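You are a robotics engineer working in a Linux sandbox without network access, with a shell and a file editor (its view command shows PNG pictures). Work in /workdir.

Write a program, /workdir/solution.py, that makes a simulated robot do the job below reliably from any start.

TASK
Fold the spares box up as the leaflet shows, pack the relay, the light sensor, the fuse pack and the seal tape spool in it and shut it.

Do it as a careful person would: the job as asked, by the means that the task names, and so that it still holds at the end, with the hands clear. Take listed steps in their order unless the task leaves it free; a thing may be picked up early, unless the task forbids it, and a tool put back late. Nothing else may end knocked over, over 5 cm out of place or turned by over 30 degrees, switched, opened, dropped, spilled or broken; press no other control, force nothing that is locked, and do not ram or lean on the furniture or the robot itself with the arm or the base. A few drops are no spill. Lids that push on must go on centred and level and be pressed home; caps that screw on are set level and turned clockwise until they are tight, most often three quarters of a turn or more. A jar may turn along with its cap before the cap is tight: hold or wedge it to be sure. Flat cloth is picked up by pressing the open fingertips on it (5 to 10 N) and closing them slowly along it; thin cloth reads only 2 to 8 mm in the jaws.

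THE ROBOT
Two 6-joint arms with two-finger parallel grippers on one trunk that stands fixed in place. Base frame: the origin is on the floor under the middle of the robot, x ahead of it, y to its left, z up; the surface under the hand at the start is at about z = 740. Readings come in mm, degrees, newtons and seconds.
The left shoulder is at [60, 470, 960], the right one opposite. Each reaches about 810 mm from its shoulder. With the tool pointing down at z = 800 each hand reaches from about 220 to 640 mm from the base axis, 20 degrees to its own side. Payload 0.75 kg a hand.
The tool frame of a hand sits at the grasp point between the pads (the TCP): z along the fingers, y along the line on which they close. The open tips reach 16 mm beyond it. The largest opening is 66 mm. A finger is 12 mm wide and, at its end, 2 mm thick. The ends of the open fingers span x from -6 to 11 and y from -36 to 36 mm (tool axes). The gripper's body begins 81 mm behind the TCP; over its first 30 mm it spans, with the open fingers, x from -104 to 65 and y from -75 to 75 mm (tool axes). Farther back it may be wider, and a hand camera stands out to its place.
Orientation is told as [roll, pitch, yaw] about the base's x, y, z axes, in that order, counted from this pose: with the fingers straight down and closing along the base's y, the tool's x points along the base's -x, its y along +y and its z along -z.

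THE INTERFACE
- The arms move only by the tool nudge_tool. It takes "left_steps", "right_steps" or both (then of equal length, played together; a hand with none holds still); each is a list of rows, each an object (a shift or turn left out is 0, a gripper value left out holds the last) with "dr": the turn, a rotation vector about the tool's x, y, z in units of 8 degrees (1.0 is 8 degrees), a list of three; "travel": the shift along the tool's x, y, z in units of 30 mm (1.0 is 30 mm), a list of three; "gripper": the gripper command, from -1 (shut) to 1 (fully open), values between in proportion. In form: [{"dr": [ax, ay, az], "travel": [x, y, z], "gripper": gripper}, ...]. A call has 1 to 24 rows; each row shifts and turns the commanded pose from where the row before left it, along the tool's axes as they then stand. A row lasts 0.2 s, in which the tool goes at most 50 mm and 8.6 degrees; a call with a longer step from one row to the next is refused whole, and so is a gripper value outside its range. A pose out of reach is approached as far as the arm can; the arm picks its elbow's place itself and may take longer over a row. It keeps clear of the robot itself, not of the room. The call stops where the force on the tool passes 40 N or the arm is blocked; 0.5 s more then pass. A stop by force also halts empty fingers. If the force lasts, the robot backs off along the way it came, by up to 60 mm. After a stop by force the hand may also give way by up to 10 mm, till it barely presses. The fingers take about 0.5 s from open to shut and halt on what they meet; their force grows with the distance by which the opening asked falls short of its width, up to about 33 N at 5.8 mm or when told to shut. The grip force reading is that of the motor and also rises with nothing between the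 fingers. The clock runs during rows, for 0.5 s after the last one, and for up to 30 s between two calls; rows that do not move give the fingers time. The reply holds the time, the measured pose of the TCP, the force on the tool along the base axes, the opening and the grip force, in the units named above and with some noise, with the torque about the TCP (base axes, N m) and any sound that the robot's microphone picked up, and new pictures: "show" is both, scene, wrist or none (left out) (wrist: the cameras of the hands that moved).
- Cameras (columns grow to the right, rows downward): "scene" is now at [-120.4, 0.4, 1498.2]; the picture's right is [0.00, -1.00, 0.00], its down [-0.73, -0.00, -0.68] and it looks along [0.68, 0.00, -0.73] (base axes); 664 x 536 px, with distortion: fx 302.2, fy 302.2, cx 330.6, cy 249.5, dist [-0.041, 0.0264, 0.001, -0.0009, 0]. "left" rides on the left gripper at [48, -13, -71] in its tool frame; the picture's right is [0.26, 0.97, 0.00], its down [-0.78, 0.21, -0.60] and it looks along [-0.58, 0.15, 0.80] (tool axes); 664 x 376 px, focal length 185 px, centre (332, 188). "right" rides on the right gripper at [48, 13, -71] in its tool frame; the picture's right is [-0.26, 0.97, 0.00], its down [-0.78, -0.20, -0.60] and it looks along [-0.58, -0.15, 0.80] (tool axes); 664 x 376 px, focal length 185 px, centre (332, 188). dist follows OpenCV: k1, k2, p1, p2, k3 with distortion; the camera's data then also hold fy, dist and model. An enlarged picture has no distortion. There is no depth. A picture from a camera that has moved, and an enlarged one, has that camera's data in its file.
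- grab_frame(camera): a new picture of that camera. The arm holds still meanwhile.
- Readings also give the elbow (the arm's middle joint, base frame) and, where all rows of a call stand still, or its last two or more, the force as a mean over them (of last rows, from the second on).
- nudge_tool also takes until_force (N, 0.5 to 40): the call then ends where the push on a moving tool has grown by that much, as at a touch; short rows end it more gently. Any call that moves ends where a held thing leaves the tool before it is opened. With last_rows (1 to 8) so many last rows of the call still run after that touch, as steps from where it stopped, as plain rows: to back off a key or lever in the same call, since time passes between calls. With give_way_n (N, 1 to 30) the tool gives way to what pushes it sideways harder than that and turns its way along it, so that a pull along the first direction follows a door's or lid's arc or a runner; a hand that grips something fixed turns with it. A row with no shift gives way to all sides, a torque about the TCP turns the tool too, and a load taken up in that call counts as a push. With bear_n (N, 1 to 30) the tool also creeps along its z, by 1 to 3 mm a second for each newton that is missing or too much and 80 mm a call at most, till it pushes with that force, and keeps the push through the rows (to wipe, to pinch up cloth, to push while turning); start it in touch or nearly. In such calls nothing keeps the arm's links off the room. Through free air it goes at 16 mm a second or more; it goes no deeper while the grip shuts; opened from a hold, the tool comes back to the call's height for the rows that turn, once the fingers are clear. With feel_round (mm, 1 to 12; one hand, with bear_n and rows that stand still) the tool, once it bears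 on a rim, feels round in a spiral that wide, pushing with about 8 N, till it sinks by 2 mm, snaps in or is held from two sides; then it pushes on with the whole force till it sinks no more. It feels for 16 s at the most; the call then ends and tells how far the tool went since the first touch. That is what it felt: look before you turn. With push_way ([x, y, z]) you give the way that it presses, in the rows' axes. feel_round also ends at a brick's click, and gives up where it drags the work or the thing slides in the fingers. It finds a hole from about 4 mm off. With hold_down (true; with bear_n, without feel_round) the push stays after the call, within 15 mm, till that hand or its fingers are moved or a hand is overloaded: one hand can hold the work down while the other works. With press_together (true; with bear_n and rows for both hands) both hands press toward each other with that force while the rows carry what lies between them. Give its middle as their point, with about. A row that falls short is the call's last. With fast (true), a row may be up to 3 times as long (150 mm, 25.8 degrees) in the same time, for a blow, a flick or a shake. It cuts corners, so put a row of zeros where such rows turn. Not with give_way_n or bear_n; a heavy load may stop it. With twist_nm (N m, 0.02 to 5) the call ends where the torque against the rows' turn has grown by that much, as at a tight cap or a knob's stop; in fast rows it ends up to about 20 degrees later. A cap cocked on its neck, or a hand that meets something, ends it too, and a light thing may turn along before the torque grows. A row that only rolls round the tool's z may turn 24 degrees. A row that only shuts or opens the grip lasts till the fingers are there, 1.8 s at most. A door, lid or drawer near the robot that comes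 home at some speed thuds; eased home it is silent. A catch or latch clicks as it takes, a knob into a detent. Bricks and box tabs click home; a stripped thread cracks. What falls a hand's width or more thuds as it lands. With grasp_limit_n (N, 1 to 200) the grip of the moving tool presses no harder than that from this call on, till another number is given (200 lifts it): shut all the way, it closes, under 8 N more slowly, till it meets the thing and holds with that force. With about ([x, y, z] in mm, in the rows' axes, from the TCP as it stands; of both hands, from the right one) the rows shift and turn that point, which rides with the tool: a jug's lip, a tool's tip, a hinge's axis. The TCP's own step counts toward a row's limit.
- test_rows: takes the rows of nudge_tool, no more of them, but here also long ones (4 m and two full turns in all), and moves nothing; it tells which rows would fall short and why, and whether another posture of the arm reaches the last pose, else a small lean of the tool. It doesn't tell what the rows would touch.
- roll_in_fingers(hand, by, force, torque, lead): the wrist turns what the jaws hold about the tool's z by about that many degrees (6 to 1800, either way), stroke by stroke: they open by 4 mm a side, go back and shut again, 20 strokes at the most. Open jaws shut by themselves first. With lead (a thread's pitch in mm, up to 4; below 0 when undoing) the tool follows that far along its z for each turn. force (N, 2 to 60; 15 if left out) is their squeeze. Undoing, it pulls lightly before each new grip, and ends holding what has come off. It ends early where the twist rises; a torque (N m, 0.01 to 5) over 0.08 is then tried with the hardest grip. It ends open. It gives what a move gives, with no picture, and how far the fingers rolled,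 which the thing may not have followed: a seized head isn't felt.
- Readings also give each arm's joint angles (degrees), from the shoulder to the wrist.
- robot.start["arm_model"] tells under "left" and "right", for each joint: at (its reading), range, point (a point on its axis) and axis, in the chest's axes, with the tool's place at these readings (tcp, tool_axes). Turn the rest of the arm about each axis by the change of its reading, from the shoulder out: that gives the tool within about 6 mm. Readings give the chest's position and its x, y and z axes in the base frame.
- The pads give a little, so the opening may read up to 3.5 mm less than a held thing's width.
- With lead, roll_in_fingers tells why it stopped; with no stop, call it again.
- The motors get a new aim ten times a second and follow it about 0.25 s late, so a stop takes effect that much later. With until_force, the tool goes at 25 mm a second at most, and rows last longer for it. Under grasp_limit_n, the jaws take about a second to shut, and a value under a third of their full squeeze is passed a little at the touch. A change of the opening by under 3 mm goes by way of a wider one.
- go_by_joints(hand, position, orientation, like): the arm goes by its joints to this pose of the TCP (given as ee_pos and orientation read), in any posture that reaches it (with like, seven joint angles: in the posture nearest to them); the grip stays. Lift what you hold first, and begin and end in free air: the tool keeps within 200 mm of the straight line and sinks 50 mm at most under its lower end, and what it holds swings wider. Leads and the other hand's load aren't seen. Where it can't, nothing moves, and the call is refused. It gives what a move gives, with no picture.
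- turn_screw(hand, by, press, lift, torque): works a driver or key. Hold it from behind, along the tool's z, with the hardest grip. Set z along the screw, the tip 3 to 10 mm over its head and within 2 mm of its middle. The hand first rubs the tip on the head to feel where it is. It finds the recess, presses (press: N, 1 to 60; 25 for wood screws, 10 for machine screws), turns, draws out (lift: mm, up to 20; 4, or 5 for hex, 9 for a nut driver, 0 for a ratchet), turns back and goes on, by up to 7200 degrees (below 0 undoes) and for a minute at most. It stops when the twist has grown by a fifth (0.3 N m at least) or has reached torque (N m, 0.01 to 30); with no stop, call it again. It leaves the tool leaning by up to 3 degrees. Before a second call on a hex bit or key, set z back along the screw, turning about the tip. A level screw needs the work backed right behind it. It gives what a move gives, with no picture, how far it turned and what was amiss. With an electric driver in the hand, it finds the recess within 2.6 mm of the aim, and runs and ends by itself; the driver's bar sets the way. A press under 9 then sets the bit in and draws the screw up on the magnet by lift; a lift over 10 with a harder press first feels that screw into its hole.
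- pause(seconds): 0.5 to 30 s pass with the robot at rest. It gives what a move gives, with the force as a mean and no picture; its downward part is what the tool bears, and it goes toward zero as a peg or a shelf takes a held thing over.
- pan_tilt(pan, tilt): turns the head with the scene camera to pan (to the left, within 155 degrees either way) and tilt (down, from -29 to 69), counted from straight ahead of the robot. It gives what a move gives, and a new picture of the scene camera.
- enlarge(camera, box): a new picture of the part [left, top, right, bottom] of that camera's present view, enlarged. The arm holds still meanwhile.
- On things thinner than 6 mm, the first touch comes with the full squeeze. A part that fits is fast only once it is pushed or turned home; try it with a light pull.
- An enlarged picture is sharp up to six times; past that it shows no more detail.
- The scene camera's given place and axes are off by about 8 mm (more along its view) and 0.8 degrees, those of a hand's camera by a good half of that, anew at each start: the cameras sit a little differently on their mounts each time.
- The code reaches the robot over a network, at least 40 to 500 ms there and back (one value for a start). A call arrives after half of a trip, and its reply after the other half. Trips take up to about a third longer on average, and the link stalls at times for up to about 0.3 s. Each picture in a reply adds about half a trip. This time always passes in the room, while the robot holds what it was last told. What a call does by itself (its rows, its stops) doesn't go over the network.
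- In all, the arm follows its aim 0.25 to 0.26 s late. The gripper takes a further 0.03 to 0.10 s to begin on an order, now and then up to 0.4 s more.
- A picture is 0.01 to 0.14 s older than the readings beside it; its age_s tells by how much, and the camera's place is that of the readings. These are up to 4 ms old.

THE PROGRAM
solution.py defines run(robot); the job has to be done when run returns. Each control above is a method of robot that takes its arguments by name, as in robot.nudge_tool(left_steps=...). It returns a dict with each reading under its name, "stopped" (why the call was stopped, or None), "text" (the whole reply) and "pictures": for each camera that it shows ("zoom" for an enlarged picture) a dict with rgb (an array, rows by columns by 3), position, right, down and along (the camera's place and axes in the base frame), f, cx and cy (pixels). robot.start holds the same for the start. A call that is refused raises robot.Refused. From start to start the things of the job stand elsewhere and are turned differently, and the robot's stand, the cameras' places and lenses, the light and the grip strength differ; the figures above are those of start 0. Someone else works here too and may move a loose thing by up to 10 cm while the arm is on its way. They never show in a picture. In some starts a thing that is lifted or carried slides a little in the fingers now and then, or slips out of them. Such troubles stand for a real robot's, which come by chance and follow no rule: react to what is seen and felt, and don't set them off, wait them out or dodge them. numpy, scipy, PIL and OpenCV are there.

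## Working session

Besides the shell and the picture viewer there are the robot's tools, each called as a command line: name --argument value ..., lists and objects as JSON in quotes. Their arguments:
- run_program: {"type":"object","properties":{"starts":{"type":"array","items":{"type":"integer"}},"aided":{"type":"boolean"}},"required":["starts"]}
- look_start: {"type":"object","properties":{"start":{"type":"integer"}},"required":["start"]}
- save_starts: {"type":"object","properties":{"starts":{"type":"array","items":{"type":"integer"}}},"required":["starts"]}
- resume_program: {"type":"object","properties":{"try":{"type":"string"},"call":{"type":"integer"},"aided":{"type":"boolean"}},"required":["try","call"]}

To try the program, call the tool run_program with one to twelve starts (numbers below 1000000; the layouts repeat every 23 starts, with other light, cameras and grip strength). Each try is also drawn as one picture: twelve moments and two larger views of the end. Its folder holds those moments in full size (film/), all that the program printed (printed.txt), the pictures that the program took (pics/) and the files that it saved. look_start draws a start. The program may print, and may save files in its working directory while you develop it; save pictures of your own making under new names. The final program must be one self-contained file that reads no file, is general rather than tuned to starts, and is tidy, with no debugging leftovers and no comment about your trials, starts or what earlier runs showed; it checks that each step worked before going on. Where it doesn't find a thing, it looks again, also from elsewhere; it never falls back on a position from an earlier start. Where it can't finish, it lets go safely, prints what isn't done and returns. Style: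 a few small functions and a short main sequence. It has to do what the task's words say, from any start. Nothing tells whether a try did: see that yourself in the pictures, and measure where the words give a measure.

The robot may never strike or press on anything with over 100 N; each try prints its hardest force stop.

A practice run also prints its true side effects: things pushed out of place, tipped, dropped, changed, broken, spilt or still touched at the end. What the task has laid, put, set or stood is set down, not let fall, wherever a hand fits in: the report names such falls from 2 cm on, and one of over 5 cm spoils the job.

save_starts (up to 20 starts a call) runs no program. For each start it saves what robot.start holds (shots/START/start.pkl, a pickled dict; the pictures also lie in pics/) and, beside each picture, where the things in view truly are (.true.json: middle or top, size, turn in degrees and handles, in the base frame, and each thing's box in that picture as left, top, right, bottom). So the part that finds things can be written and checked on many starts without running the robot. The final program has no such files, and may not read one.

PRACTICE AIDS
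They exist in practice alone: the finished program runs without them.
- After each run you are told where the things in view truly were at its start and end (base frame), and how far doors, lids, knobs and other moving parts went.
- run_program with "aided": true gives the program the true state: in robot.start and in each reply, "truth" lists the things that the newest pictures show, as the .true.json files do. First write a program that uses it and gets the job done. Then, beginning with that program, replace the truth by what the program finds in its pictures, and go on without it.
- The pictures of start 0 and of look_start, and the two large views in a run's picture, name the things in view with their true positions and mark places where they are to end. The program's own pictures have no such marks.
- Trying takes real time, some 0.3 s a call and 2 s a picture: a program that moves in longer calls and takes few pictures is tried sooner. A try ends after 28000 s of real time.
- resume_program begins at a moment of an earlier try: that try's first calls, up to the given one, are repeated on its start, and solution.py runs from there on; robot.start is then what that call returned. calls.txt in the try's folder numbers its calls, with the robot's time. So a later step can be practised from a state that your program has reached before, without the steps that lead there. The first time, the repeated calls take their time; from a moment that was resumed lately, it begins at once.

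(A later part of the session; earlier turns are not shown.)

```bash
cd /workdir && cat src/a.py
```

```text
"""Fold the spares box, pack the four spares in it and shut it.

Lengths are in mm, angles in degrees, forces in newtons. Box coordinates start under the middle
of the box's floor: u runs towards the robot, v towards the lid and w upwards.
"""
from collections import namedtuple
from functools import partial
from itertools import cycle, product

import cv2
import numpy as np
from scipy.ndimage import map_coordinates
from scipy.optimize import least_squares, minimize
from scipy.spatial.transform import Rotation


class Trouble(Exception):
    """A move or a check went wrong; the step can be tried again."""


class Refusal(Trouble):
    """The robot would not make a move, and stands as before."""


class Unfinished(Exception):
    """A step has used up its tries."""


# ---------------------------------------------------------------- geometry

def vec(*values):
    return np.array(values, float)


TABLE = 740.0
ZERO, U, V, UP, DOWN = vec(0, 0, 0), vec(1, 0, 0), vec(0, 1, 0), vec(0, 0, 1), vec(0, 0, -1)
norm = np.linalg.norm


def turn(axis, angle=1.0):
    """Matrix of the turn about an axis, or of a rotation vector."""
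    return cv2.Rodrigues(np.radians(axis * angle))[0]


def turn_vector(matrix):
    return Rotation.from_matrix(matrix).as_rotvec(degrees=True)


def wrap(angle):
    return (angle + 180) % 360 - 180


def bearing(direction):
    return np.degrees(np.arctan2(direction[1], direction[0]))


def slant(tilt, towards):
    """The direction that leans from straight down by tilt towards a bearing."""
    return turn(UP, towards) @ turn(V, -tilt) @ DOWN


def tool_axes(z, x):
    """Tool axes with the fingers along z and the camera as nearly towards x as can be."""
    x = x - z * (x @ z)
    x = x / norm(x)
    return np.stack([x, np.cross(z, x), z], 1)


def leaning(tilt, towards):
    """Tool axes for leaning fingers that close level, with the camera underneath."""
    return tool_axes(slant(tilt, towards), turn(UP, towards) @ -U)


# The point between the fingertips, the tool's axes, the force to exert and the jaws' opening.
Pose = namedtuple("Pose", "tip axes push gap", defaults=(ZERO, 0.0))


def raised(pose, height):
    return pose._replace(tip=pose.tip + UP * height, push=ZERO)


def between(a, b, t):
    """The pose a share t of the way from a to b; the opening changes in steps of over 3 mm."""
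    steps = max(1, int(abs(b.gap - a.gap) / 3.3))
    return Pose(a.tip + (b.tip - a.tip) * t, a.axes @ turn(turn_vector(a.axes.T @ b.axes), t),
                a.push + (b.push - a.push) * t, a.gap + (b.gap - a.gap) * round(steps * t) / steps)


def rows_between(a, b, step):
    """Number of rows that keeps shift, turn and change of force gentle."""
    turning = norm(turn_vector(a.axes.T @ b.axes)) / 6 + norm(b.push - a.push) / 4.5
    return int(np.ceil(max(1, norm(b.tip - a.tip) / step, turning) - 1e-6))


# ---------------------------------------------------------------- arms

class Arm:
    """Kinematics of one arm, with the sag, friction and give of its soft joints."""

    LOW, HIGH = vec(-175, -104, 2, -175, -105, -175), vec(175, 70, 178, 175, 126, 175)
    GIVE = vec(.9, .3, .3, 1.5, .5, 4) / 1000     # degrees per N mm
    UPPER, FORE, HAND = vec(59.55, 0, 300), 300, 216
    TIP = vec(0, 0, 16)                           # fingertips, from the robot's grasp point
    UPRIGHT = np.diag([-1., 1, -1])
    # The outermost points of the gripper's body, its camera and the wrist, from the fingertips.
    HULL = vec((15, 75, -112), (-15, 75, -112), (15, -75, -112), (-15, -75, -112), (-104, 0, -116), (65, 0, -100),
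               (40, 0, -216), (-40, 0, -216), (0, 40, -216), (0, -40, -216))

    def __init__(self, name, side):
        self.name, self.side = name, side
        self.shoulder = vec(60, 470 * side, 960)
        self.signs = vec(-1, 1, 1, -1, 1, -1) if side > 0 else np.ones(6)
        self.rest = Pose(vec(330, 260 * side, 1090), self.UPRIGHT)
        self.errors = np.zeros(15)   # joint offsets, camera shift, camera turn, base shift
        self.goal = self.rest
        self.joints = self.heading = self.command = None
        self.loaded = False

    def chain(self, q):
        """Points on the joints' axes, those axes, the tip and the tool's axes."""
        base = turn(UP, q[0])
        upper = base @ turn(V, q[1])
        fore = upper @ turn(V, q[2])
        twist = fore @ turn(UP, q[3])
        tool = twist @ turn(V, q[4]) @ turn(UP, q[5])
        elbow = self.shoulder + upper @ self.UPPER
        wrist = elbow + fore[:, 2] * self.FORE
        return (np.array([self.shoulder, self.shoulder, elbow, wrist, wrist, wrist]),
                np.array([UP, base[:, 1], base[:, 1], fore[:, 2], twist[:, 1], tool[:, 2]]),
                wrist + tool[:, 2] * self.HAND, tool)

    def jacobian(self, q):
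        points, axes, tip, _ = self.chain(q)
        return np.hstack([np.cross(axes, tip - points), axes]).T

    def true_place(self, q, errors=None):
        """Where tip and tool axes really are when the joints read q."""
        errors = self.errors if errors is None else errors
        tip, axes = self.chain(q + errors[:6])[2:]
        return tip + errors[12:], axes

    def camera(self, q, mount, errors=None):
        """Where the hand's camera really is, and its axes, from its nominal place on the tool."""
        errors = self.errors if errors is None else errors
        tip, axes = self.true_place(q, errors)
        return tip + axes @ (mount[0] + errors[6:9]), axes @ turn(errors[9:12]) @ mount[1]

    def postures(self, pose):
        """Both sets of joint readings that give a pose; none if it is out of reach."""
        wrist = pose.tip - self.errors[12:] - pose.axes[:, 2] * self.HAND - self.shoulder
        a, b, d = norm(self.UPPER), self.FORE, norm(wrist)
        if d >= a + b:
            return []
        pan, slope = bearing(wrist), np.degrees(np.arccos(wrist[2] / d))
        upper = slope - np.degrees(np.arccos((a * a + d * d - b * b) / (2 * a * d))
                                   + np.arctan2(self.UPPER[0], self.UPPER[2]))
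        fore = slope + np.degrees(np.arccos((b * b + d * d - a * a) / (2 * b * d)))
        m = (turn(UP, pan) @ turn(V, fore)).T @ pose.axes
        twist, roll = bearing(m[:, 2]), bearing((-m[2, 0], m[2, 1]))
        bend = np.degrees(np.arccos(np.clip(m[2, 2], -1, 1)))
        return [vec(pan, upper, fore - upper, *wrap(q)) - self.errors[:6]
                for q in (vec(twist, bend, roll), vec(twist + 180, -bend, roll + 180))]

    def margin(self, q):
        """Degrees to the nearest joint limit or to a straight wrist."""
        return min((q - self.LOW).min(), (self.HIGH - q).min(), abs(q[4]) - 5)

    def nearest(self, pose, q):
        return min(self.postures(pose), key=lambda p: np.abs(p - q).sum(), default=None)

    def plan(self, poses):
        """The margin left along a path, and the posture to start it in."""
        path = list(poses[:1])
        for a, b in zip(poses, poses[1:]):
            n = rows_between(a._replace(push=ZERO), b._replace(push=ZERO), 40)
            path += [between(a, b, (i + 1) / n) for i in range(n)]
        best = -90, None
        for flipped, first in enumerate(self.postures(path[0])):
            q, room = first, 15
            for pose in path:
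                before, q = q, self.nearest(pose, q)
                if q is None:
                    return -90, None
                room = min(room, self.margin(q), 35 - np.abs(q - before).max())
            if room - 3 * flipped > best[0]:
                best = room - 3 * flipped, first
        return best

    def lag(self, q):
        """How far the joints come to rest from their command, through weight and friction."""
        _, axes, _, tool = self.chain(q)
        upper, fore = np.sin(np.radians([q[1] + 11.2, q[1] + q[2]]))
        hand = axes @ np.cross(tool[:, 2], DOWN)
        sag = vec(0, .63 * upper + .78 * fore + .22 * hand[1], .59 * fore + .2 * hand[1],
                  .4 * hand[3], .4 * hand[4], 0)
        return sag - vec(.2, .4 + .5 * upper, .47, .18, .17, .24) * self.heading

    def aim_at(self, q, pose):
        """Note and return the command (grasp point, axes) under which the arm settles at q."""
        give = self.GIVE * (self.jacobian(q)[:3].T @ pose.push)
        tip, axes = self.chain(q - self.lag(q) + give)[2:]
        self.joints, self.goal, self.command = q, pose, (tip - axes @ self.TIP, axes)
        return self.command

    def row_to(self, pose):
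        """The next row of nudge_tool."""
        q = self.nearest(pose, self.joints)
        if q is None or (q < self.LOW).any() or (q > self.HIGH).any():
            raise Trouble(f"the {self.name} arm does not reach")
        self.heading = np.clip(self.heading + (q - self.joints) / .12, -1, 1)
        (point, axes), gap = self.command, self.goal.gap
        new_point, new_axes = self.aim_at(q, pose)
        row = {"travel": list(axes.T @ (new_point - point) / 30),
               "dr": list(turn_vector(axes.T @ new_axes) / 8)}
        return row if pose.gap == gap else dict(row, gripper=pose.gap / 33 - 1)

    def read(self, reply):
        """The joint readings, sharpened by the reading of the tool's pose."""
        axes = Rotation.from_euler("xyz", reply[self.name + "_orientation"], degrees=True)
        axes = axes.as_matrix() @ self.UPRIGHT
        tip = reply[self.name + "_ee_pos"] + axes @ self.TIP
        q = np.delete(reply[self.name + "_joint angles"], 2) * self.signs
        weights = vec(1, 1, 1, 150, 150, 150)
        for _ in range(2):
            now, now_axes = self.chain(q)[2:]
            miss = np.r_[tip - now, np.radians(turn_vector(axes @ now_axes.T))] * weights
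            jac = np.radians(self.jacobian(q)) * weights[:, None]
            q = q + np.linalg.solve(jac.T @ jac + .05 * np.eye(6), jac.T @ miss)
        return q

    def restart(self, reply):
        """Take the command to be where the arm now stands, as the robot does after a stop."""
        self.joints, self.heading = self.read(reply), np.zeros(6)
        tip, axes = self.chain(self.joints)[2:]
        self.command = tip - axes @ self.TIP, axes
        self.goal = Pose(*self.true_place(self.joints), ZERO, self.goal.gap)


class Hands:
    """Moves the two arms and keeps the robot's latest readings."""

    def __init__(self, robot):
        self.robot, self.reply = robot, robot.start
        self.arms = Arm("left", 1), Arm("right", -1)
        self.clicks = 0
        for arm in self.arms:
            arm.goal = arm.goal._replace(gap=66)
            arm.restart(self.reply)

    def call(self, control, **arguments):
        try:
            self.reply = getattr(self.robot, control)(**arguments)
        except self.robot.Refused as why:
            raise Refusal(f"refused: {why}") from why
        self.clicks += self.reply["text"].count("click")
        if self.reply["stopped"]:
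            raise Trouble(self.reply["stopped"].split(" (the readings")[0])

    def other(self, arm):
        return self.arms[arm is self.arms[0]]

    def tip(self, arm):
        return arm.true_place(arm.read(self.reply))[0]

    def gap(self, arm):
        return self.reply[arm.name + "_finger_gap"]

    def move(self, ways, step=12, rest=0, **options):
        """Lead each arm in ways through its poses along straight lines, all in step."""
        rows = {arm: [] for arm in ways}
        for poses in zip(*ways.values()):
            n = max(rows_between(arm.goal, pose, step) for arm, pose in zip(ways, poses))
            for arm, pose in zip(ways, poses):
                start = arm.goal
                rows[arm] += [arm.row_to(between(start, pose, (i + 1) / n)) for i in range(n)]
        rows = {arm.name + "_steps": steps + [{}] * rest for arm, steps in rows.items()}
        for i in range(0, max(map(len, rows.values())), 24):
            self.call("nudge_tool", **options, **{name: steps[i:i + 24] for name, steps in rows.items()})

    def go(self, arm, *poses, **pace):
        self.move({arm: poses}, **pace)

    def grip(self, arm, gap):
        """Set the jaws' opening and return what they then measure."""
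        if gap != arm.goal.gap:
            self.go(arm, arm.goal._replace(gap=gap), rest=3)
        return self.gap(arm)

    def lift(self, arm, height=80):
        self.go(arm, raised(arm.goal, 0), raised(arm.goal, height), step=20)

    def travel(self, arm, *poses):
        """Go by the joints to the first pose, in a posture from which the others can follow.

        Where that would swing the hand low, it goes by way of its resting place.
        """
        room, q = arm.plan(poses)
        if room < 0:
            raise Trouble(f"the {arm.name} arm does not reach")
        heights = [arm.chain(joints)[2][2] for joints in np.linspace(arm.joints, q, 12)]
        if min(heights) < min(heights[0] - 15, heights[-1] - 15, TABLE + 100):
            self.swing(arm, arm.rest, arm.plan([arm.rest])[1])
        self.swing(arm, poses[0], q)
        self.grip(arm, poses[0].gap)

    def swing(self, arm, pose, q):
        arm.heading = np.clip((q - arm.joints) / 2, -1, 1)
        point, axes = arm.aim_at(q, pose._replace(gap=arm.goal.gap))
        angles = Rotation.from_matrix(axes @ arm.UPRIGHT).as_euler("xyz", degrees=True)
        self.call("go_by_joints", hand=arm.name, position=list(point), orientation=list(angles),
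                  like=list(np.insert(q * arm.signs, 2, 0)))

    def hover(self, arm, *poses, height=80):
        self.travel(arm, raised(poses[0], height), *poses)

    def part(self):
        """Draw the hands some way towards their resting places, so that each has room to turn."""
        ways = {}
        for arm in self.arms:
            way = arm.rest.tip - arm.goal.tip
            pose = arm.goal._replace(tip=arm.goal.tip + way * 60 / max(norm(way), 60))
            q = arm.nearest(pose, arm.joints)
            if q is not None and arm.margin(q) > 2 and np.abs(q - arm.joints).max() < 40:
                ways[arm] = [pose]
        if ways:
            self.move(ways, step=20)

    def park(self):
        """Take both hands, the higher one first, out of the scene camera's way."""
        if norm(self.arms[0].goal.tip - self.arms[1].goal.tip) < 200:
            self.part()
        for arm in sorted(self.arms, key=lambda arm: -arm.goal.tip[2]):
            if norm(arm.goal.tip - arm.rest.tip) > 1:
                self.travel(arm, arm.rest._replace(gap=arm.goal.gap))

    def press(self, arm, force):
        """Push down harder or softer till the hand reads that force."""
        for _ in range(5):
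            missing = force - self.reply[arm.name + "_contact_force"][2]
            if abs(missing) < 1.5:
                break
            self.go(arm, arm.goal._replace(push=arm.goal.push + DOWN * min(missing, 2 + missing / 2)), rest=1)

    def work(self, arm, *poses, **pace):
        """Move one hand while the other, which holds the box down, braces against its push."""
        holder = self.other(arm)
        braced = [holder.goal._replace(push=vec(*-pose.push[:2] / 2, holder.goal.push[2]))
                  for pose in poses]
        self.move({arm: poses, holder: braced}, **pace)

    def trace(self, arm, poses, step, most):
        """Work through poses one by one, learning the push that keeps the tip on them."""
        extra = ZERO
        for pose in poses:
            push = pose.push + extra
            push = push * min(1, most / (norm(push) + 1e-6))
            self.work(arm, pose._replace(push=push), step=step)
            jac = arm.jacobian(arm.joints)[:3]
            softness = np.radians(jac * arm.GIVE) @ jac.T + .3 * np.eye(3)
            more = .7 * np.linalg.solve(softness, pose.tip - self.tip(arm))
            extra = push - pose.push + more * min(1, 4 / (norm(more) + 1e-6))

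    def recover(self):
        for _ in range(3):
            try:
                self.let_go()
                return self.park()
            except Trouble as why:
                print(f"letting go: {why}")
        raise Unfinished("getting the hands clear")

    def let_go(self):
        """After trouble: set down what is carried, open pinching jaws and rise clear."""
        for arm in self.arms:
            arm.restart(self.reply)
        for arm in self.arms:
            if self.gap(arm) > 1.5:
                if arm.loaded:
                    self.set_down(arm)
                gap = min(66, self.gap(arm) + (12 if arm.loaded else 36))
                self.go(arm, arm.goal._replace(gap=gap), rest=3, grasp_limit_n=200)
            arm.loaded = False
            if arm.goal.tip[2] < TABLE + 100:
                self.lift(arm, TABLE + 110 - arm.goal.tip[2])

    def set_down(self, arm):
        """Lower the hand till what it carries touches something."""
        way = arm.goal.axes.T @ DOWN * (arm.goal.tip[2] - TABLE - 4) / 24 / 30
        self.reply = self.robot.nudge_tool(until_force=8, **{arm.name + "_steps": [{"travel": list(way)}] * 24})
        arm.restart(self.reply)
```

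```bash
cd /workdir && cat src/b.py src/dev.py; tail -8 src/c.py; cat ed.py; ls pics | head -50
```

```text
# ---------------------------------------------------------------- the box and the spares

def strip(v0, v1, half0, half1=None):
    """Corners of a panel that lies across the blank, its hinge first."""
    half1 = half1 or half0
    return [(-half0, v0), (half0, v0), (half1, v1), (-half1, v1)]


def blank_panels():
    """Each panel's parent and its corners on the flat blank, its hinge first."""
    panels = {"floor": (None, strip(-71.6, 71.6, 86.6)),
              "front wall": ("floor", strip(-71.6, -119.6, 85.5)),
              "wall top": ("front wall", strip(-119.6, -126.4, 83.7)),
              "inner wall": ("wall top", strip(-126.4, -173.7, 83.7, 81)),
              "back wall": ("floor", strip(71.6, 119.6, 85.5)),
              "lid": ("back wall", strip(119.6, 252.7, 82)),
              "flap": ("lid", strip(252.7, 291.7, 76.8, 65.7))}
    for end, sign in ("near", 1), ("far", -1):
        side = end + " side"
        for name, parent, corners in (
                ("side", "floor", [(86.6, -68.2), (86.6, 68.2), (134.6, 68.2), (134.6, -68.2)]),
                ("front ear", side, [(132.5, -68.2), (90.5, -68.2), (90.5, -128.5), (122, -128.5), (132.5, -109.7)]),
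                ("back ear", side, [(132.5, 68.2), (90.5, 68.2), (90.5, 123), (122, 123), (132.5, 103.4)]),
                ("wing", "lid", [(82, 245), (82, 126.4), (95, 132), (109, 148), (122, 171), (122, 229.7)])):
            panels[f"{end} {name}"] = parent, [(u * sign, v) for u, v in corners]
    return {name: (parent, np.array([(u, v, 1.5) for u, v in corners]))
            for name, (parent, corners) in panels.items()}


def edges_of(corners):
    """Start, end and outward normal of each edge of a flat panel."""
    for a, b in zip(corners, np.roll(corners, -1, 0)):
        normal = np.cross(b - a, UP) / norm(b - a)
        yield a, b, normal * np.sign(normal @ (a - corners.mean(0)))


def on_blank(point):
    return any(cv2.pointPolygonTest(np.float32(corners[:, :2]), tuple(point[:2]), False) > 0
               for _, corners in PANELS.values())


PANELS = blank_panels()
HINGES = {name: np.cross(UP, next(edges_of(corners))[2]) for name, (_, corners) in PANELS.items()}
CUTS = {name: np.array([edge for edge in edges_of(corners) if not on_blank((edge[0] + edge[1]) / 2 + edge[2])])
        .reshape(-1, 3, 3) for name, (_, corners) in PANELS.items()}


class Box:
    """Where the box lies (x, y and the bearing of its v axis) and how far each fold is turned."""

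    def __init__(self, place, angles=None):
        self.place = vec(*place[:2], wrap(place[2]))
        self.angles = dict(angles or dict.fromkeys(PANELS, 0.))
        self.origin = vec(*self.place[:2], TABLE)
        v = turn(UP, self.place[2]) @ U
        self.axes = np.stack([np.cross(v, UP) * -np.sign(v[1]), v, UP], 1)

    def point(self, u, v, w=0):
        return self.origin + self.axes @ vec(u, v, w)

    def spot(self, place):
        """Box coordinates of a place on the table."""
        return (vec(*place[:2], TABLE) - self.origin) @ self.axes

    def panels(self):
        """For each panel the matrix and shift that take it from the flat blank into the room."""
        placed = {None: (self.axes, self.origin)}
        for name, (parent, corners) in PANELS.items():
            matrix, shift = placed[parent]
            folded = matrix @ turn(HINGES[name], self.angles[name])
            placed[name] = folded, shift + (matrix - folded) @ corners[0]
        del placed[None]
        return placed

    def pose(self, point, z, x=DOWN, push=ZERO, gap=0, finger=ZERO, edge=None):
        """The pose that puts the lower corner of the fingertips at a point in box coordinates.

        With finger, it is the inner face of the finger on that side; edge picks another spot
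        along the fingertip's width.
        """
        axes = tool_axes(self.axes @ z, self.axes @ x)
        if edge is None:
            edge = 5 if abs(axes[2, 0]) < .1 else 11 if axes[2, 0] < 0 else -1
        offset = vec(edge, np.sign(axes[:, 1] @ self.axes @ finger) * gap / 2, 0)
        return Pose(self.point(*point) - axes @ offset, axes, self.axes @ push, gap)

    def distance(self, other):
        """How far the blank's ends lie from those of another box."""
        return max(norm(self.point(0, v) - other.point(0, v)) for v in (-100, 200))


def block(length, width, height):
    return np.array([(x * length / 2, y * width / 2, z * height) for x in (-1, 1) for y in (-1, 1) for z in (0, 1)])


def disc(diameter, height):
    return np.array([turn(UP, a) @ vec(diameter / 2, 0, height) for a in range(0, 360, 15)])


# Hue range and shape of the coloured part, width in the jaws and place (u, v) in the box.
Spare = namedtuple("Spare", "name hues shape width slot")
SPARES = (Spare("relay", (10, 28), block(33, 27, 21), 27, (0, -20)),
          Spare("light sensor", (205, 235), block(45, 30, 18), 30, (-44, -12)),
          Spare("fuse pack", (115, 160), block(50, 32, 19), 32, (44, -13)),
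          Spare("seal tape spool", (-12, 9), disc(50, 17), 50, (-6, 37)))


# ---------------------------------------------------------------- seeing

def best_fit(score, start, spread):
    """The values near start at which score is highest."""
    for scale in 1, .15:
        simplex = start + np.vstack([0 * spread, np.diag(spread * scale)])
        start = minimize(lambda x: -score(x), start, method="Nelder-Mead",
                         options={"initial_simplex": simplex, "xatol": .1, "fatol": np.inf}).x
    return start


class View:
    """A picture, its camera's place and what its colours tell."""

    def __init__(self, picture, camera=None):
        self.position, self.axes = camera or (
            picture["position"], np.stack([picture[k] for k in ("right", "down", "along")], 1))
        self.focal, self.centre = picture["f"], vec(picture["cx"], picture["cy"])
        rgb = picture["rgb"].astype(np.float32)
        pale = rgb.min(2)
        rgb /= np.median(rgb[pale >= np.percentile(pale, 90)], 0)
        hue, self.saturation, self.value = cv2.split(cv2.cvtColor(rgb, cv2.COLOR_RGB2HSV))
        self.hue = (hue + 60) % 360 - 60
        self.warmth = cv2.GaussianBlur(rgb[..., 0] - rgb[..., 2], (0, 0), .8)
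        # self.card is 1 on card, -1 on the table and 0 on anything else; self.cuts marks thin dark lines.
        card = np.clip((self.saturation - .18) / .1, -1, 1)
        other = (card > 0) & ((self.hue < 27) | (self.hue > 55))
        lit = np.clip((self.value - np.where(card > 0, .2, .42)) / .1, 0, 1)
        self.card = np.float32(np.where(other, 0, card) * lit)
        self.shades = np.log(self.value[self.card > .5])
        around = cv2.morphologyEx(self.value, cv2.MORPH_CLOSE, np.ones((9, 9)))
        self.cuts = cv2.GaussianBlur((around - self.value) / (around + .2), (0, 0), 1.2) - .08

    def pixels(self, points, camera=None):
        position, axes = camera or (self.position, self.axes)
        seen = (points - position) @ axes
        return seen[..., :2] / np.maximum(seen[..., 2:], 1) * self.focal + self.centre

    def spot(self, pixel, height=0):
        """The point at a height above the table that a pixel shows."""
        ray = self.axes @ vec(*(pixel - self.centre) / self.focal, 1)
        return self.position + ray * (TABLE + height - self.position[2]) / ray[2]

    def fine(self, points):
        """Pixels in the sixteenths that OpenCV draws with."""
        return np.int32(np.round(self.pixels(points) * 16))

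    def cover(self, solids):
        """The mask of the pixels that some convex solids cover."""
        mask = np.zeros(self.card.shape, np.uint8)
        for corners in solids:
            cv2.fillConvexPoly(mask, cv2.convexHull(self.fine(corners)), 1, shift=4)
        return mask

    def match(self, box):
        """How well a box's outline and its dark cut edges agree with the picture."""
        slabs, lines = [], np.zeros(self.card.shape, np.uint8)
        for name, (matrix, shift) in box.panels().items():
            corners = PANELS[name][1] @ matrix.T + shift
            slabs.append(np.vstack([corners + matrix[:, 2] * 1.5, corners - matrix[:, 2] * 1.5]))
            cuts = CUTS[name] @ matrix.T
            facing = cuts[:, 2] @ (self.position - corners[0]) > .2 * norm(self.position - corners[0])
            cv2.polylines(lines, list(self.fine(cuts[facing, :2] + shift)), False, 1, shift=4)
        return np.vdot(self.card, self.cover(slabs)) + 12 * np.vdot(self.cuts, lines)

    def shading(self, box):
        """How well the card's brightness is explained by giving each panel one shade."""
        faces = [PANELS[name][1] @ matrix.T + shift for name, (matrix, shift) in box.panels().items()]
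        labels = np.zeros(self.card.shape, np.uint8)
        for i in np.argsort([face.mean(0) @ vec(-.1, 0, 1) for face in faces]):
            cv2.fillConvexPoly(labels, self.fine(faces[i]), int(i + 1), shift=4)
        labels = labels[self.card > .5]
        return (np.bincount(labels, self.shades) ** 2 / np.maximum(np.bincount(labels), 1)).sum()

    def likeness(self, box):
        return self.match(box) + self.shading(box)

    def fit_place(self, box, spread):
        place = best_fit(lambda x: self.match(Box(x, box.angles)), box.place, vec(1, 1, .35) * spread)
        return Box(place, box.angles)

    def fit_folds(self, box, names):
        """The box with the named folds turned alike to where they match best."""
        def turned(angle):
            return Box(box.place, {**box.angles, **dict.fromkeys(names, angle)})
        rough = max(range(-45 if "ear" in names[0] else 0, 150, 3), key=lambda a: self.likeness(turned(a)))
        return max([box] + [turned(rough + d) for d in range(-2, 3)], key=self.likeness)

    def fit_lid(self, box):
        """The box with its place, back wall and lid fitted together, from open to shut."""
        def posed(x):
            return Box(x[:3], {**box.angles, "back wall": x[3], "lid": x[4]})
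        return max((posed(best_fit(lambda x: self.match(posed(x)), vec(*box.place, *angles), vec(12, 12, 5, 10, 10)))
                    for angles in ((90, 90), (70, 70), (45, 45), (10, 50), (40, 0), (5, 0))), key=self.likeness)

    def fit_box(self, box, folds=()):
        """The box as this picture shows it; folds are groups of panels that may have turned."""
        for names in folds:
            box = self.fit_folds(box, names)
        box = self.fit_place(box, 12)
        for names in folds:
            box = self.fit_folds(box, names)
        return self.fit_place(box, 2) if folds else box

    def agreement(self, box):
        """The share of the box's plainly seen outline area that is card in the picture."""
        mask = self.cover(PANELS[name][1] @ matrix.T + shift for name, (matrix, shift) in box.panels().items())
        return np.vdot(self.card > 0, mask * 1.) / max(np.vdot(np.abs(self.card) > 0, mask * 1.), mask.sum() / 3, 1)

    def blobs(self, hues):
        """Convex masks of the patches in a range of hues; near the card's hue they have to be more vivid."""
        vivid = self.saturation > np.interp(self.hue, (21, 25, 60, 100), (.3, .5, .5, .25))
        colour = (self.hue > hues[0]) & (self.hue < hues[1]) & (self.value > .2) & vivid
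        colour = cv2.morphologyEx(np.uint8(colour), cv2.MORPH_CLOSE, np.ones((5, 5)))
        hulls = map(cv2.convexHull, cv2.findContours(colour, cv2.RETR_EXTERNAL, cv2.CHAIN_APPROX_SIMPLE)[0])
        return [cv2.fillConvexPoly(np.zeros_like(colour), hull, 1) for hull in hulls if cv2.contourArea(hull) > 30]

    def find(self, spare, near=None):
        """x, y and bearing of a spare on the table or in the box, or None."""
        ground = np.where(self.saturation > .2, (abs(self.hue - 40) < 15) & (self.value > .12), self.value > .3)
        best, found = .15, None
        for blob in self.blobs(spare.hues):
            spot = self.spot(np.argwhere(blob).mean(0)[::-1], 12)
            if 180 < spot[0] < 800 and abs(spot[1]) < 560 and (near is None or norm(spot[:2] - near[:2]) < 130):
                size = blob.sum() / max(self.cover([spare.shape + vec(*spot[:2], TABLE)]).sum(), 1)
                around = ground[cv2.dilate(blob, np.ones((13, 13))) > blob].mean()
                cut_off = blob.sum() > blob[1:-1, 1:-1].sum()
                merit = min(size, 1 / size) * min(around / .6, 1) / (3 if cut_off else 1)
                if merit > best:
                    best, found = merit, (blob, spot)
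        return found and self.fit_spare(spare, *found)

    def fit_spare(self, spare, blob, spot):
        evidence = cv2.GaussianBlur(np.float32(np.where(blob, 1, -np.clip(self.value * 3, .3, 1))), (0, 0), 1)

        def score(x):
            return np.vdot(evidence, self.cover([spare.shape @ turn(UP, x[2]).T + vec(*x[:2], TABLE)]))
        return max((best_fit(score, vec(*spot[:2], angle), vec(4, 4, 20)) for angle in (0, 45, 90, 135)), key=score)

    def bright(self, xs, ys):
        """Whether the points of a grid at the table's height are as bright as the table."""
        column, row = self.pixels(np.array([[(x, y, TABLE) for y in ys] for x in xs], float)).transpose(2, 0, 1)
        return map_coordinates(self.value, [row, column], order=1, mode="nearest") > .45

    def table_edges(self):
        """The least x at which the table is seen right across the middle, and the y of its left edge."""
        near = self.bright(range(150, 400), range(-200, 201, 10)).mean(1) > .9
        beyond = self.bright(range(350, 600, 5), range(300, 520)).mean(0) < .4
        return 150 + np.argmax(near), 300 + np.argmax(np.r_[beyond, True])

    def aim(self, box):
        """Turn the camera till the box's outline roughly matches the picture."""
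        axes = self.axes

        def score(x):
            self.axes = axes @ turn(x)
            return self.match(box)
        self.axes = axes @ turn(best_fit(score, ZERO, vec(4, 4, 4)))

    def edges_near(self, pixels, across, reach):
        """Where card gives way to table on lines across some pixels, and which of these finds are clear."""
        def sample(image, at):
            return map_coordinates(image, [at[..., 1], at[..., 0]], order=1, mode="nearest")

        offsets = np.arange(-reach - 2, reach + 2.1, .5)
        profile = sample(self.warmth, pixels[:, None] + offsets[:, None] * across[:, None])
        drop = profile[:, :-4] - profile[:, 4:]
        peak = drop[:, 1:-1].argmax(1) + 1
        before, top, after = (drop[np.arange(len(drop)), peak + d] for d in (-1, 0, 1))
        fraction = np.clip((before - after) / np.minimum(before - 2 * top + after, -1e-6) / 2, -1, 1)
        edge = pixels + (offsets[peak + 2] + fraction / 2)[:, None] * across
        unhidden = sample(self.value, edge + 7 * across) > .7 * sample(self.value, edge - 3 * across)
        inside = (edge > 3).all(1) & (edge < np.subtract(self.warmth.shape[::-1], 4)).all(1)
        return edge, (top > .06) & unhidden & inside

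    def fit_blank(self, box):
        """The camera's place that fits the flat blank's edges in the picture, and its covariance.

        Returns None if too little of the outline is found.
        """
        points, normals = BLANK_RIM @ box.axes.T + box.origin, BLANK_NORMALS @ box.axes.T

        def seen(x, points):
            return self.pixels(points, shifted(self.position, self.axes, x))

        def misses(y):
            return np.r_[((seen(y, points) - edge) * across).sum(1)[good], (y - x) * .02]

        x = np.zeros(6)
        for reach in 30, 15, 8, 4, 3:
            start = seen(x, points)
            across = (seen(x, points + np.cross(normals, UP)) - start) @ vec((0, -1), (1, 0))
            across *= np.sign(((seen(x, points + normals) - start) * across).sum(1))[:, None]
            across /= norm(across, axis=1)[:, None] + 1e-9
            edge, good = self.edges_near(start, across, reach)
            if good.sum() < 70:
                return None
            fit = least_squares(misses, x, loss="cauchy", f_scale=reach / 6)
            x = fit.x
        if (np.abs(fit.fun[:-6]) < 1).mean() < .8:
            return None
        return shifted(self.position, self.axes, x), np.linalg.inv(fit.jac.T @ fit.jac)


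def shifted(position, axes, x):
    """A camera shifted along and turned about its own axes; a unit of turn is 1 mm at 300 mm."""
    return position + axes @ x[:3], axes @ turn(np.degrees(x[3:] / 300))


def blank_rim():
    """Points on the upper edge of the flat blank's outline, and its outward normals there."""
    rim = [(a + (b - a) * s / norm(b - a) + UP * 1.5, normal)
           for name, cuts in CUTS.items() for a, b, normal in cuts
           if not on_blank((a + b) / 2 + 8 * normal) and not ("wing" in name and min(a[1], b[1]) < 170)
           for s in np.arange(3, norm(b - a) - 2.9, 4)]
    return np.array([(p, n) for p, n in rim if not (p[1] < -170 and 28 < abs(p[0]) < 67)]).transpose(1, 0, 2)


BLANK_RIM, BLANK_NORMALS = blank_rim()


# ---- dev hooks
import pickle, builtins, base64, time, traceback
np.set_printoptions(precision=1, suppress=True, linewidth=200)
class Counting:
    def __init__(s, robot, n): s.r=robot; s.n=n; s.start=robot.start; s.Refused=robot.Refused; s.truth=robot.start.get('truth'); s.t=0
    def __getattr__(s, k):
        def f(**a):
            s.n+=1; r=getattr(s.r,k)(**a); s.truth=r.get('truth',s.truth); s.t=r.get('t',s.t)
            if k in('enlarge','grab_frame'): s.pic=next(iter(r['pictures'].values())); s.picn=s.n
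            for l in r['text'].split('\n'):
                if l.startswith('heard'): (LOG.append if 'click' in l else print)(f' {l}')
            return r
        return f
def truth(job):
    T={t['name'].replace('spares box ',''):t for t in job.robot.truth or []}; b=T.get('spares box')
    if not b: return None
    near='right' if job.box.place[2]<0 else 'left'; A={}
    for n,t in T.items():
        if 'now' in t:
            n=n.replace('lid wing','wing').replace('lid flap','flap').replace(near,'near').replace('left','far').replace('right','far'); A[n]=t['now']
    return vec(*b['centre'][:2],wrap(b['yaw']+90)),A,b['tilt'],T
def short(n): return ''.join(w[0] for w in n.split()) if ' ' in n else n[:2]
def state(job):
    T=truth(job)
    if not T: return ''
    old=getattr(job,"old",{}); job.old={**old,**{n:a for n,a in T[1].items() if abs(a-old.get(n,0))>1.5}}
    return ' '.join(f'{short(n)}:{a:.0f}' for n,a in sorted(T[1].items()) if abs(a-old.get(n,0))>1.5)+(f' tilt{T[2]}' if T[2] else '')
_look=Job.look
def look(job,*folds):
    b0=job.box; d=_look(job,*folds); T=truth(job); b=job.box; o=''
    pickle.dump(dict(pic={k:v for k,v in job.robot.pic.items() if k!='rgb'},n=job.robot.picn,camera=job.camera,before=(b0.place,b0.angles),after=(b.place,b.angles),folds=folds,truth=T and T[:3],off=getattr(job,'off',0)),open('looks.pkl','ab'))
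    if T and hasattr(job,'off'):
        e=b.place-T[0]-job.off
        if norm(e[:2])>2 or abs(e[2])>1: o+=f' ERR{e}'
        o+=''.join(f' {short(n)}?{b.angles[n]:.0f}/{T[1][n]:.0f}' for f in folds for n in([f] if isinstance(f,str) else f) if n in T[1] and abs(b.angles[n]-T[1][n])>4)
    if d>4: o+=f' moved{d:.0f}'
    if d>35 and hasattr(job,'off'): print('moved',round(d))
    if not T: o+=''.join(f' {short(f)}={b.angles[f]:.0f}' for f in folds if isinstance(f,str))
    LOG.append(o+(' '+state(job) if folds else '')); return d
Job.look=look
LOG=[]
_print=print
def flush():
    o=' '.join(''.join(LOG).split()); LOG.clear()
    if o: open('log.txt','a').write(o+'\n')
    if o and RESUME: _print(o)
def print(*a):
    LOG.append(' ['+' '.join(map(str,a))+']')
    if not RESUME: _print(ROBOT[0].n,*a)
ROBOT=[0]
def note(job,tag,arm=None,box=False):
    o=f' |{tag}'; T=truth(job)
    if box and T: e=T[0]+getattr(job,'off',0)-job.box.place; o+=" B%d,%d,%d"%(*(job.box.axes.T@vec(*e[:2],0))[:2].round(),round(e[2]))
    if arm: o+=" e%d,%d,%d F%d,%d,%d"%(*(job.box.axes.T@(job.tip(arm)-arm.goal.tip)).round(),*(job.box.axes.T@job.reply[arm.name+'_contact_force']).round())
    LOG.append(o+' '+state(job))
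_attempt=attempt
def attempt(job,what,act,done,**k):
    flush(); LOG.append(f'{job.robot.n} {what.replace("the ","")}:')
    if job.box: pickle.dump(dict(n=job.robot.n,what=what,job={k:v for k,v in job.__dict__.items() if k not in('robot','reply','wide','arms','box')},box=(job.box.place,job.box.angles),arms=[{k:tuple(v) if k in('goal','rest') else v for k,v in a.__dict__.items()} for a in job.arms]),open('states.pkl','ab'))
    _attempt(job,what,act,done,**({**k,'tries':TRIES} if TRIES else k))
    if what=='finding the blank':
        T=truth(job); job.off=job.box.place-T[0] if T else 0; LOG.append(f' {job.box.place} off{job.off} edge{job.table_edge},{job.table_side}')
    if STOP and STOP in what: raise Unfinished('dev stop')
def restore(robot,S):
    job=Job.__new__(Job); job.station=(405,15); job.table_side=413; Hands.__init__(job,robot); robot.n=S['n']; job.__dict__.update(S['job']); job.box=Box(*S['box']); job.wide=View.__new__(View); job.wide.__dict__.update(S['job']['wide_']); job.wide.card=np.zeros((536,664))
    for a,d in zip(job.arms,S['arms']): a.__dict__.update({k:Pose(*v) if k in('goal','rest') else v for k,v in d.items()})
    return job
_init=Job.__init__
def init(job,robot): _init(job,robot); job.wide_={k:getattr(job.wide,k) for k in('position','axes','focal','centre')}
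Job.__init__=init
_fit_arms=fit_arms
def fit_arms(job,shots):
    k=[0]; f=View.fit_blank
    def g(v,b): r=f(v,b); k[0]+=r is not None; return r
    View.fit_blank=g
    try: _fit_arms(job,shots)
    finally: View.fit_blank=f; LOG.append(f' {k[0]}/{len(shots)}')
_dts=misplacement
def misplacement(job,sp): d=_dts(job,sp); LOG.append(f' d{d[0]:.0f}j{d[1]:.0f}'); return d
def spoil(job,spare,u,v,w=76):
    place=locate(job,spare); arm,path=take(job,spare,place); path=path(); end=path[-2]._replace(tip=path[-2].tip+job.box.axes@(vec(u,v,0)-vec(*slot(job,spare),0)))
    job.go(arm,*path[1:-2],end,step=15); job.go(arm,raised(end,w-76)); job.grip(arm,min(66,job.gap(arm)+10)); job.lift(arm,40); job.park(); job.look(); print('spoilt',spare.name,job.box.spot(locate(job,spare)))
_drag=drag
def drag(job,place,way): _drag(job,place,way); LOG.append(f' drag{job.box.spot(place)[:2]}by{(way@job.box.axes)[:2]}')
_take=take
def take(job,spare,place): r=_take(job,spare,place); LOG.append(f' take{job.box.spot(r[1]()[0].tip)[:2]}g{job.gap(r[0]):.0f}'); return r
TRIES=0; STOP=None; RESUME=None
_run=run
def run(robot):
    robot=ROBOT[0]=Counting(robot,0); t=time.time()
    try:
        if RESUME: 
            try: steps(restore(robot,RESUME))
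            except (Unfinished,Trouble) as why: print('Not done',why)
        else: _run(robot)
    except Exception: flush(); _print(traceback.format_exc()[-900:])
    flush(); _print(robot.n,'calls',int(robot.t),'s')
INJECT=None
def inject(job,k):
    if INJECT and not hasattr(job,'injected') and int(job.robot.start['left_ee_pos'][0]*10)%2==k: job.injected=1; raise Trouble(f'inject{k}')
_rfh=roll_from_half
def roll_from_half(job):
    if getattr(job,'injected',0)!=1: return _rfh(job)
    job.injected=2; arm, behind, over = job.front, partial(behind_front, job), partial(over_front, job)
    job.hover(arm, behind(-125, 28, 35, 66), over(135, 33, 0), height=60)
    job.go(arm, behind(-125, 28, 35, 66), behind(-75, 36, 35, 66), behind(-74, 38, 15, 50), step=8)
    job.trace(arm, [over(120, 39, 4), over(135, 33, 5)], 8, 10)
def snap(job,tag,*arms):
    job.scene([job.box.point(u, v, w) for u in (-170, 150) for v in (-150, 320) for w in (0, 200)]); LOG.append(f' #{job.robot.n}')
    note(job,tag,arms[0] if arms else None,box=True)
    for a in arms[1:]: note(job,'',a)
def once(job,f,what='x',**k): attempt(job,what,lambda:f(job),lambda:True,**k)
_lal=look_at_lid
def look_at_lid(job,*f):
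    r=_lal(job,*f); LOG.append(f" lid{job.box.angles['back wall']:.0f},{job.box.angles['lid']:.0f}"+''.join(f' ={job.box.angles[n]:.0f}' for n in f)); T=truth(job)
    if T and not f:
        A={**job.box.angles,**getattr(job,"old",{}),**T[1]}; B=Box(T[0]+job.off,A)
        for n in 'far wing','near wing':
            p=vec(82 if n[0]=='n' else -82,225,1.5); (M,s),(N,t)=job.box.panels()['lid'],B.panels()['lid']; LOG.append(' W%d,%d,%d'%tuple((M.T@(N@p+t-M@p-s)).round()))
    LOG.append(' '+state(job)); return r
def where(job,bend):
    job.scene([job.box.point(u, v, w) for u in (-170, 150) for v in (-150, 320) for w in (0, 200)]); T=truth(job)
    if not T: return
    C=[vec(*T[3][n+' lid wing']['centre']) for n in('left','right') if n+' lid wing' in T[3]]; L=T[3].get('lid')
    if L: M=job.box.panels()['lid'][0]; p=M.T@(job.tip(job.back)+job.back.goal.axes@U*5-vec(*L['centre'])-vec(*job.off[:2],0))+V*186.2; LOG.append(' P%.0f,%.0f,%.0f'%tuple(p))
        fold_tray(job)
        pack_spares(job)
        fold_lid(job)
        check_spares(job)
        shut(job)
        print("The box is folded, packed and shut.")
    except (Unfinished, Trouble) as why:
        print(f"Not done: {why}, and the steps after it.")
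def sub(f,*pairs):
    f='/workdir/src/'+f+'.py'; s=open(f).read()
    for a,b in zip(pairs[::2],pairs[1::2]):
        assert a in s,a
        s=s.replace(a,b)
    open(f,'w').write(s)
def block(f,start,end,new):
    f='/workdir/src/'+f+'.py'; s=open(f).read(); a=s.index(start); b=s.index(end,a) if end else len(s)
    open(f,'w').write(s[:a]+new+s[b:])
a.png
ends098.png
m.png
m119.png
m_ends.png
ov0.png
ov1.png
rect.png
```

```bash
cd /workdir && ls dev | head -30; ls runs | tail -30; cat lastp.py; cat ends.py; cat runs/107*/log.txt; cat runs/104*/log.txt
```

```text
b_064.py
base0.py
bot.py
c_057.py
e1.py
e10.py
e11.py
e12.py
e13.py
e14.py
e15.py
e16.py
e17.py
e18.py
e19.py
e2.py
e20.py
e21.py
e3.py
e4.py
e5.py
e6.py
e7.py
e8.py
e9.py
fold.py
kin.py
lib.py
pry1.py
pry2.py
097_start1003
097_start1006
097_start1009
097_start1012
097_start1015
097_start1018
097_start1021
097_start1024
097_start1027
097_start1030
098_start2003
098_start2005
098_start2006
098_start2008
098_start2009
098_start2011
098_start2012
098_start2021
098_start21
098_start22
099_start20
099_start3
100_start20
101_start20
102_start20
103_start20
104_start20
105_start20
106_start20
107_start20
from lk import *
F=sorted(glob.glob(f'runs/{sys.argv[1]}*/pics/*_zoom.png'),key=lambda f:int(f.split('/')[-1].split('_')[0]))
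ims=[]
for i in eval(sys.argv[2]):
    im=np.array(Image.open(F[i]).convert('RGB')); cv2.putText(im,F[i].split('/')[-1][:3],(5,25),0,.9,(255,0,0),2); ims.append(im)
sheet(ims,int(sys.argv[3]),int(sys.argv[4]))
from lk import *
import re
ims=[]
for d in sorted(glob.glob(f'runs/{sys.argv[1]}_start*'),key=lambda d:int(d.split('start')[1])):
    F=sorted(glob.glob(d+'/pics/*_zoom.png'),key=lambda f:int(f.split('/')[-1].split('_')[0]))
    N=[int(f.split('/')[-1].split('_')[0]) for f in F]
    four=[i for i in range(len(N)-3) if N[i+3]-N[i]==3]
    for f in (F[four[-1]+3] if four else F[-1]),F[-1]:
        im=np.array(Image.open(f).convert('RGB').resize((400,320))); cv2.putText(im,d.split('start')[1],(5,25),0,.9,(255,0,0),2); ims.append(im)
sheet(ims,6,260)
351 folding back wall:
351 sliding box: ERR[-3.2 -0.3 0.7] |held B-3,1,-1 e1,-1,-1 F-2,0,4 fbe:87 nbe:88 |there B-5,0,0 e0,0,-1 F1,-2,-1 iw:88 |open B-5,0,0 e-1,1,0 F1,-2,0 wt:92 |up B-5,0,0 e0,0,0 F0,0,-1 moved5 ERR[-2.9 -0.3 0.6] ERR[-3.9 0.7 1.1] lid5,-5 W0,2,-3 W0,-1,-3 #373 |in B-3,-1,-1 tilt10 P15,237,-3 #380 |top2.0 B-3,0,-1 e-5,2,4 F1,3,3 bw:84 li:7 ERR[-2.3 -1. 1. ] bw:39 fbe:89 li:0 lid41,-1 =41
389 folding near wing: ERR[-2.3 -1. 1. ] ERR[-3.7 -2.5 0.7] lid43,-4 W-1,-1,-5 W-1,-3,-4 iw:89 P115,215,-0 ERR[-3.6 -0.7 1.3] P115,216,-0 #411 |top2.1 B-5,-1,-1 e-2,1,0 F2,2,2 bw:30 li:3 nw:133 ERR[-2.7 -0.7 0.4] bw:32 li:-0 nw:76 wt:90 lid36,-4 =78
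420 folding far wing:
420 sliding box: ERR[-2.7 -0.7 0.4] |held B-3,1,0 e2,1,-1 F0,0,3 iw:91 |there B-5,1,0 e0,1,0 F1,1,6 |open B-5,1,0 e0,-1,-2 F0,2,2 |up B-5,1,0 e0,-1,0 F0,1,-1 ERR[-2.6 -1.1 0.3] moved4 ERR[-3.8 -1.4 0.7] ERR[-3.8 -1.3 0.5] lid38,-5 W-2,0,-5 W-2,-1,-4 P-108,216,-0 ERR[-3.1 -1.3 1.2] P-111,217,-1 #451 |top2.0 B-3,0,-1 e0,1,0 F-1,-2,-2 bw:35 fw:133 li:-3 ERR[-2.7 -0.4 0.4] fw:77 li:-1 wt:88 lid37,-4 =78
460 folding flap: ERR[-3. -0.9 0.6] ERR[-3.4 -1.1 0.9] lid39,-7 W0,1,-4 W0,-2,-3 iw:93 P-23,270,0 #479 |top1.9 B-3,0,-1 e-1,1,-1 F1,2,3 bw:31 fl:136 li:1 ERR[-2.2 -0.7 0.4] bw:33 fl:78 li:-1 lid38,-5 =77
488 shutting lid:
488 sliding box: ERR[-2.2 -0.7 0.4] |held B-3,1,0 e2,0,-3 F0,1,2 |there B-3,2,0 e2,2,0 F0,1,1 wt:86 tilt1 |open B-3,2,0 e2,2,-1 F0,1,0 |up B-3,2,0 e2,-1,0 F0,-1,-1 ERR[-3.4 -0.8 -0.2] ERR[-4.1 -1. 0.1] |over B-11,-5,3 e-12,6,22 F10,18,19 bw:91 fw:74 iw:96 li:42 nbe:98 ns:89 wt:85 tilt3 [moved 54] moved54 nbe:101 nw:74 wt:83 |ready B-7,-19,0 e-12,-3,24 F6,6,16 |in B-16,-10,1 e-10,-13,-4 F6,-18,10 |down B-24,-6,4 e-28,13,38 F10,18,26 |F e-15,-10,2 F2,-15,11 [shutting the lid: the lid does not go down] ERR[-2.2 -0.2 0.3] fl?35/40 fl:40 li:21 nbe:95 lid48,20 =35 [shutting the lid: not yet] [Not done shutting the lid]
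lid39,-13 | B-2,-1,-1 wt:87
448 x: lid39,-12 | B-2,-2,0 ERR[-2.9 -1.7 0.5] lid40,-15 | B-3,-2,0 bw:30 g2.1 #461 |a90 g2.1 B-4,-2,0 e-1,0,1 F1,0,1 fl:85 li:2 #463 |a120 g2.1 B-4,-2,0 e0,0,0 F1,0,1 bw:24 fl:115 #465 |a135 g2.1 B-4,-2,0 e-1,0,-2 F1,2,2 fl:131 #470 |off B-4,-2,0 fl:74 li:0 lid34,-11 | B-3,-1,-1 bw:26
475 shutting lid:
475 sliding box: ERR[-3.1 -1.5 0.7] |held B-3,-1,-1 e2,-2,-5 F0,-5,2 iw:94 |there B-3,1,-1 e1,1,-2 F0,1,0 |open B-3,1,-1 e1,-1,-3 F0,0,1 wt:85 |up B-3,1,-1 e1,-1,1 F0,-1,-2 ERR[-3.1 -1.6 0.3] ERR[-4.1 -2.4 0.7] |over B-5,2,0 e-4,4,-1 F3,6,4 bw:88 li:58 ns:89 ERR[ 3.3 -0.5 0.1] moved26 |ready B3,-1,0 e3,-1,-3 F4,3,2 bw:90 li:69 |in B0,0,-1 e-4,-7,-6 F2,-5,1 fl:108 |down B-1,2,0 e-1,0,-2 F2,3,4 bw:89 fl:110 li:80 |F e-5,-7,-6 F1,-4,0 |out B0,3,0 e0,2,-7 F1,1,2 bw:87 fl:89 li:90 |shut B-1,2,0 e0,2,-5 F4,4,11 bw:91 li:92 ERR[-3.6 -5. -0. ] fl?77/88 bw:88 fl:88 nbe:92
513 pressing lid home: ERR[-3.5 -5.2 -0.1] |home B-4,-5,0 e1,0,-3 F-1,-1,25 fl:85 iw:86 wt:94 ERR[-3.1 -6.5 -0.1] fl?76/86 nbe:90
```

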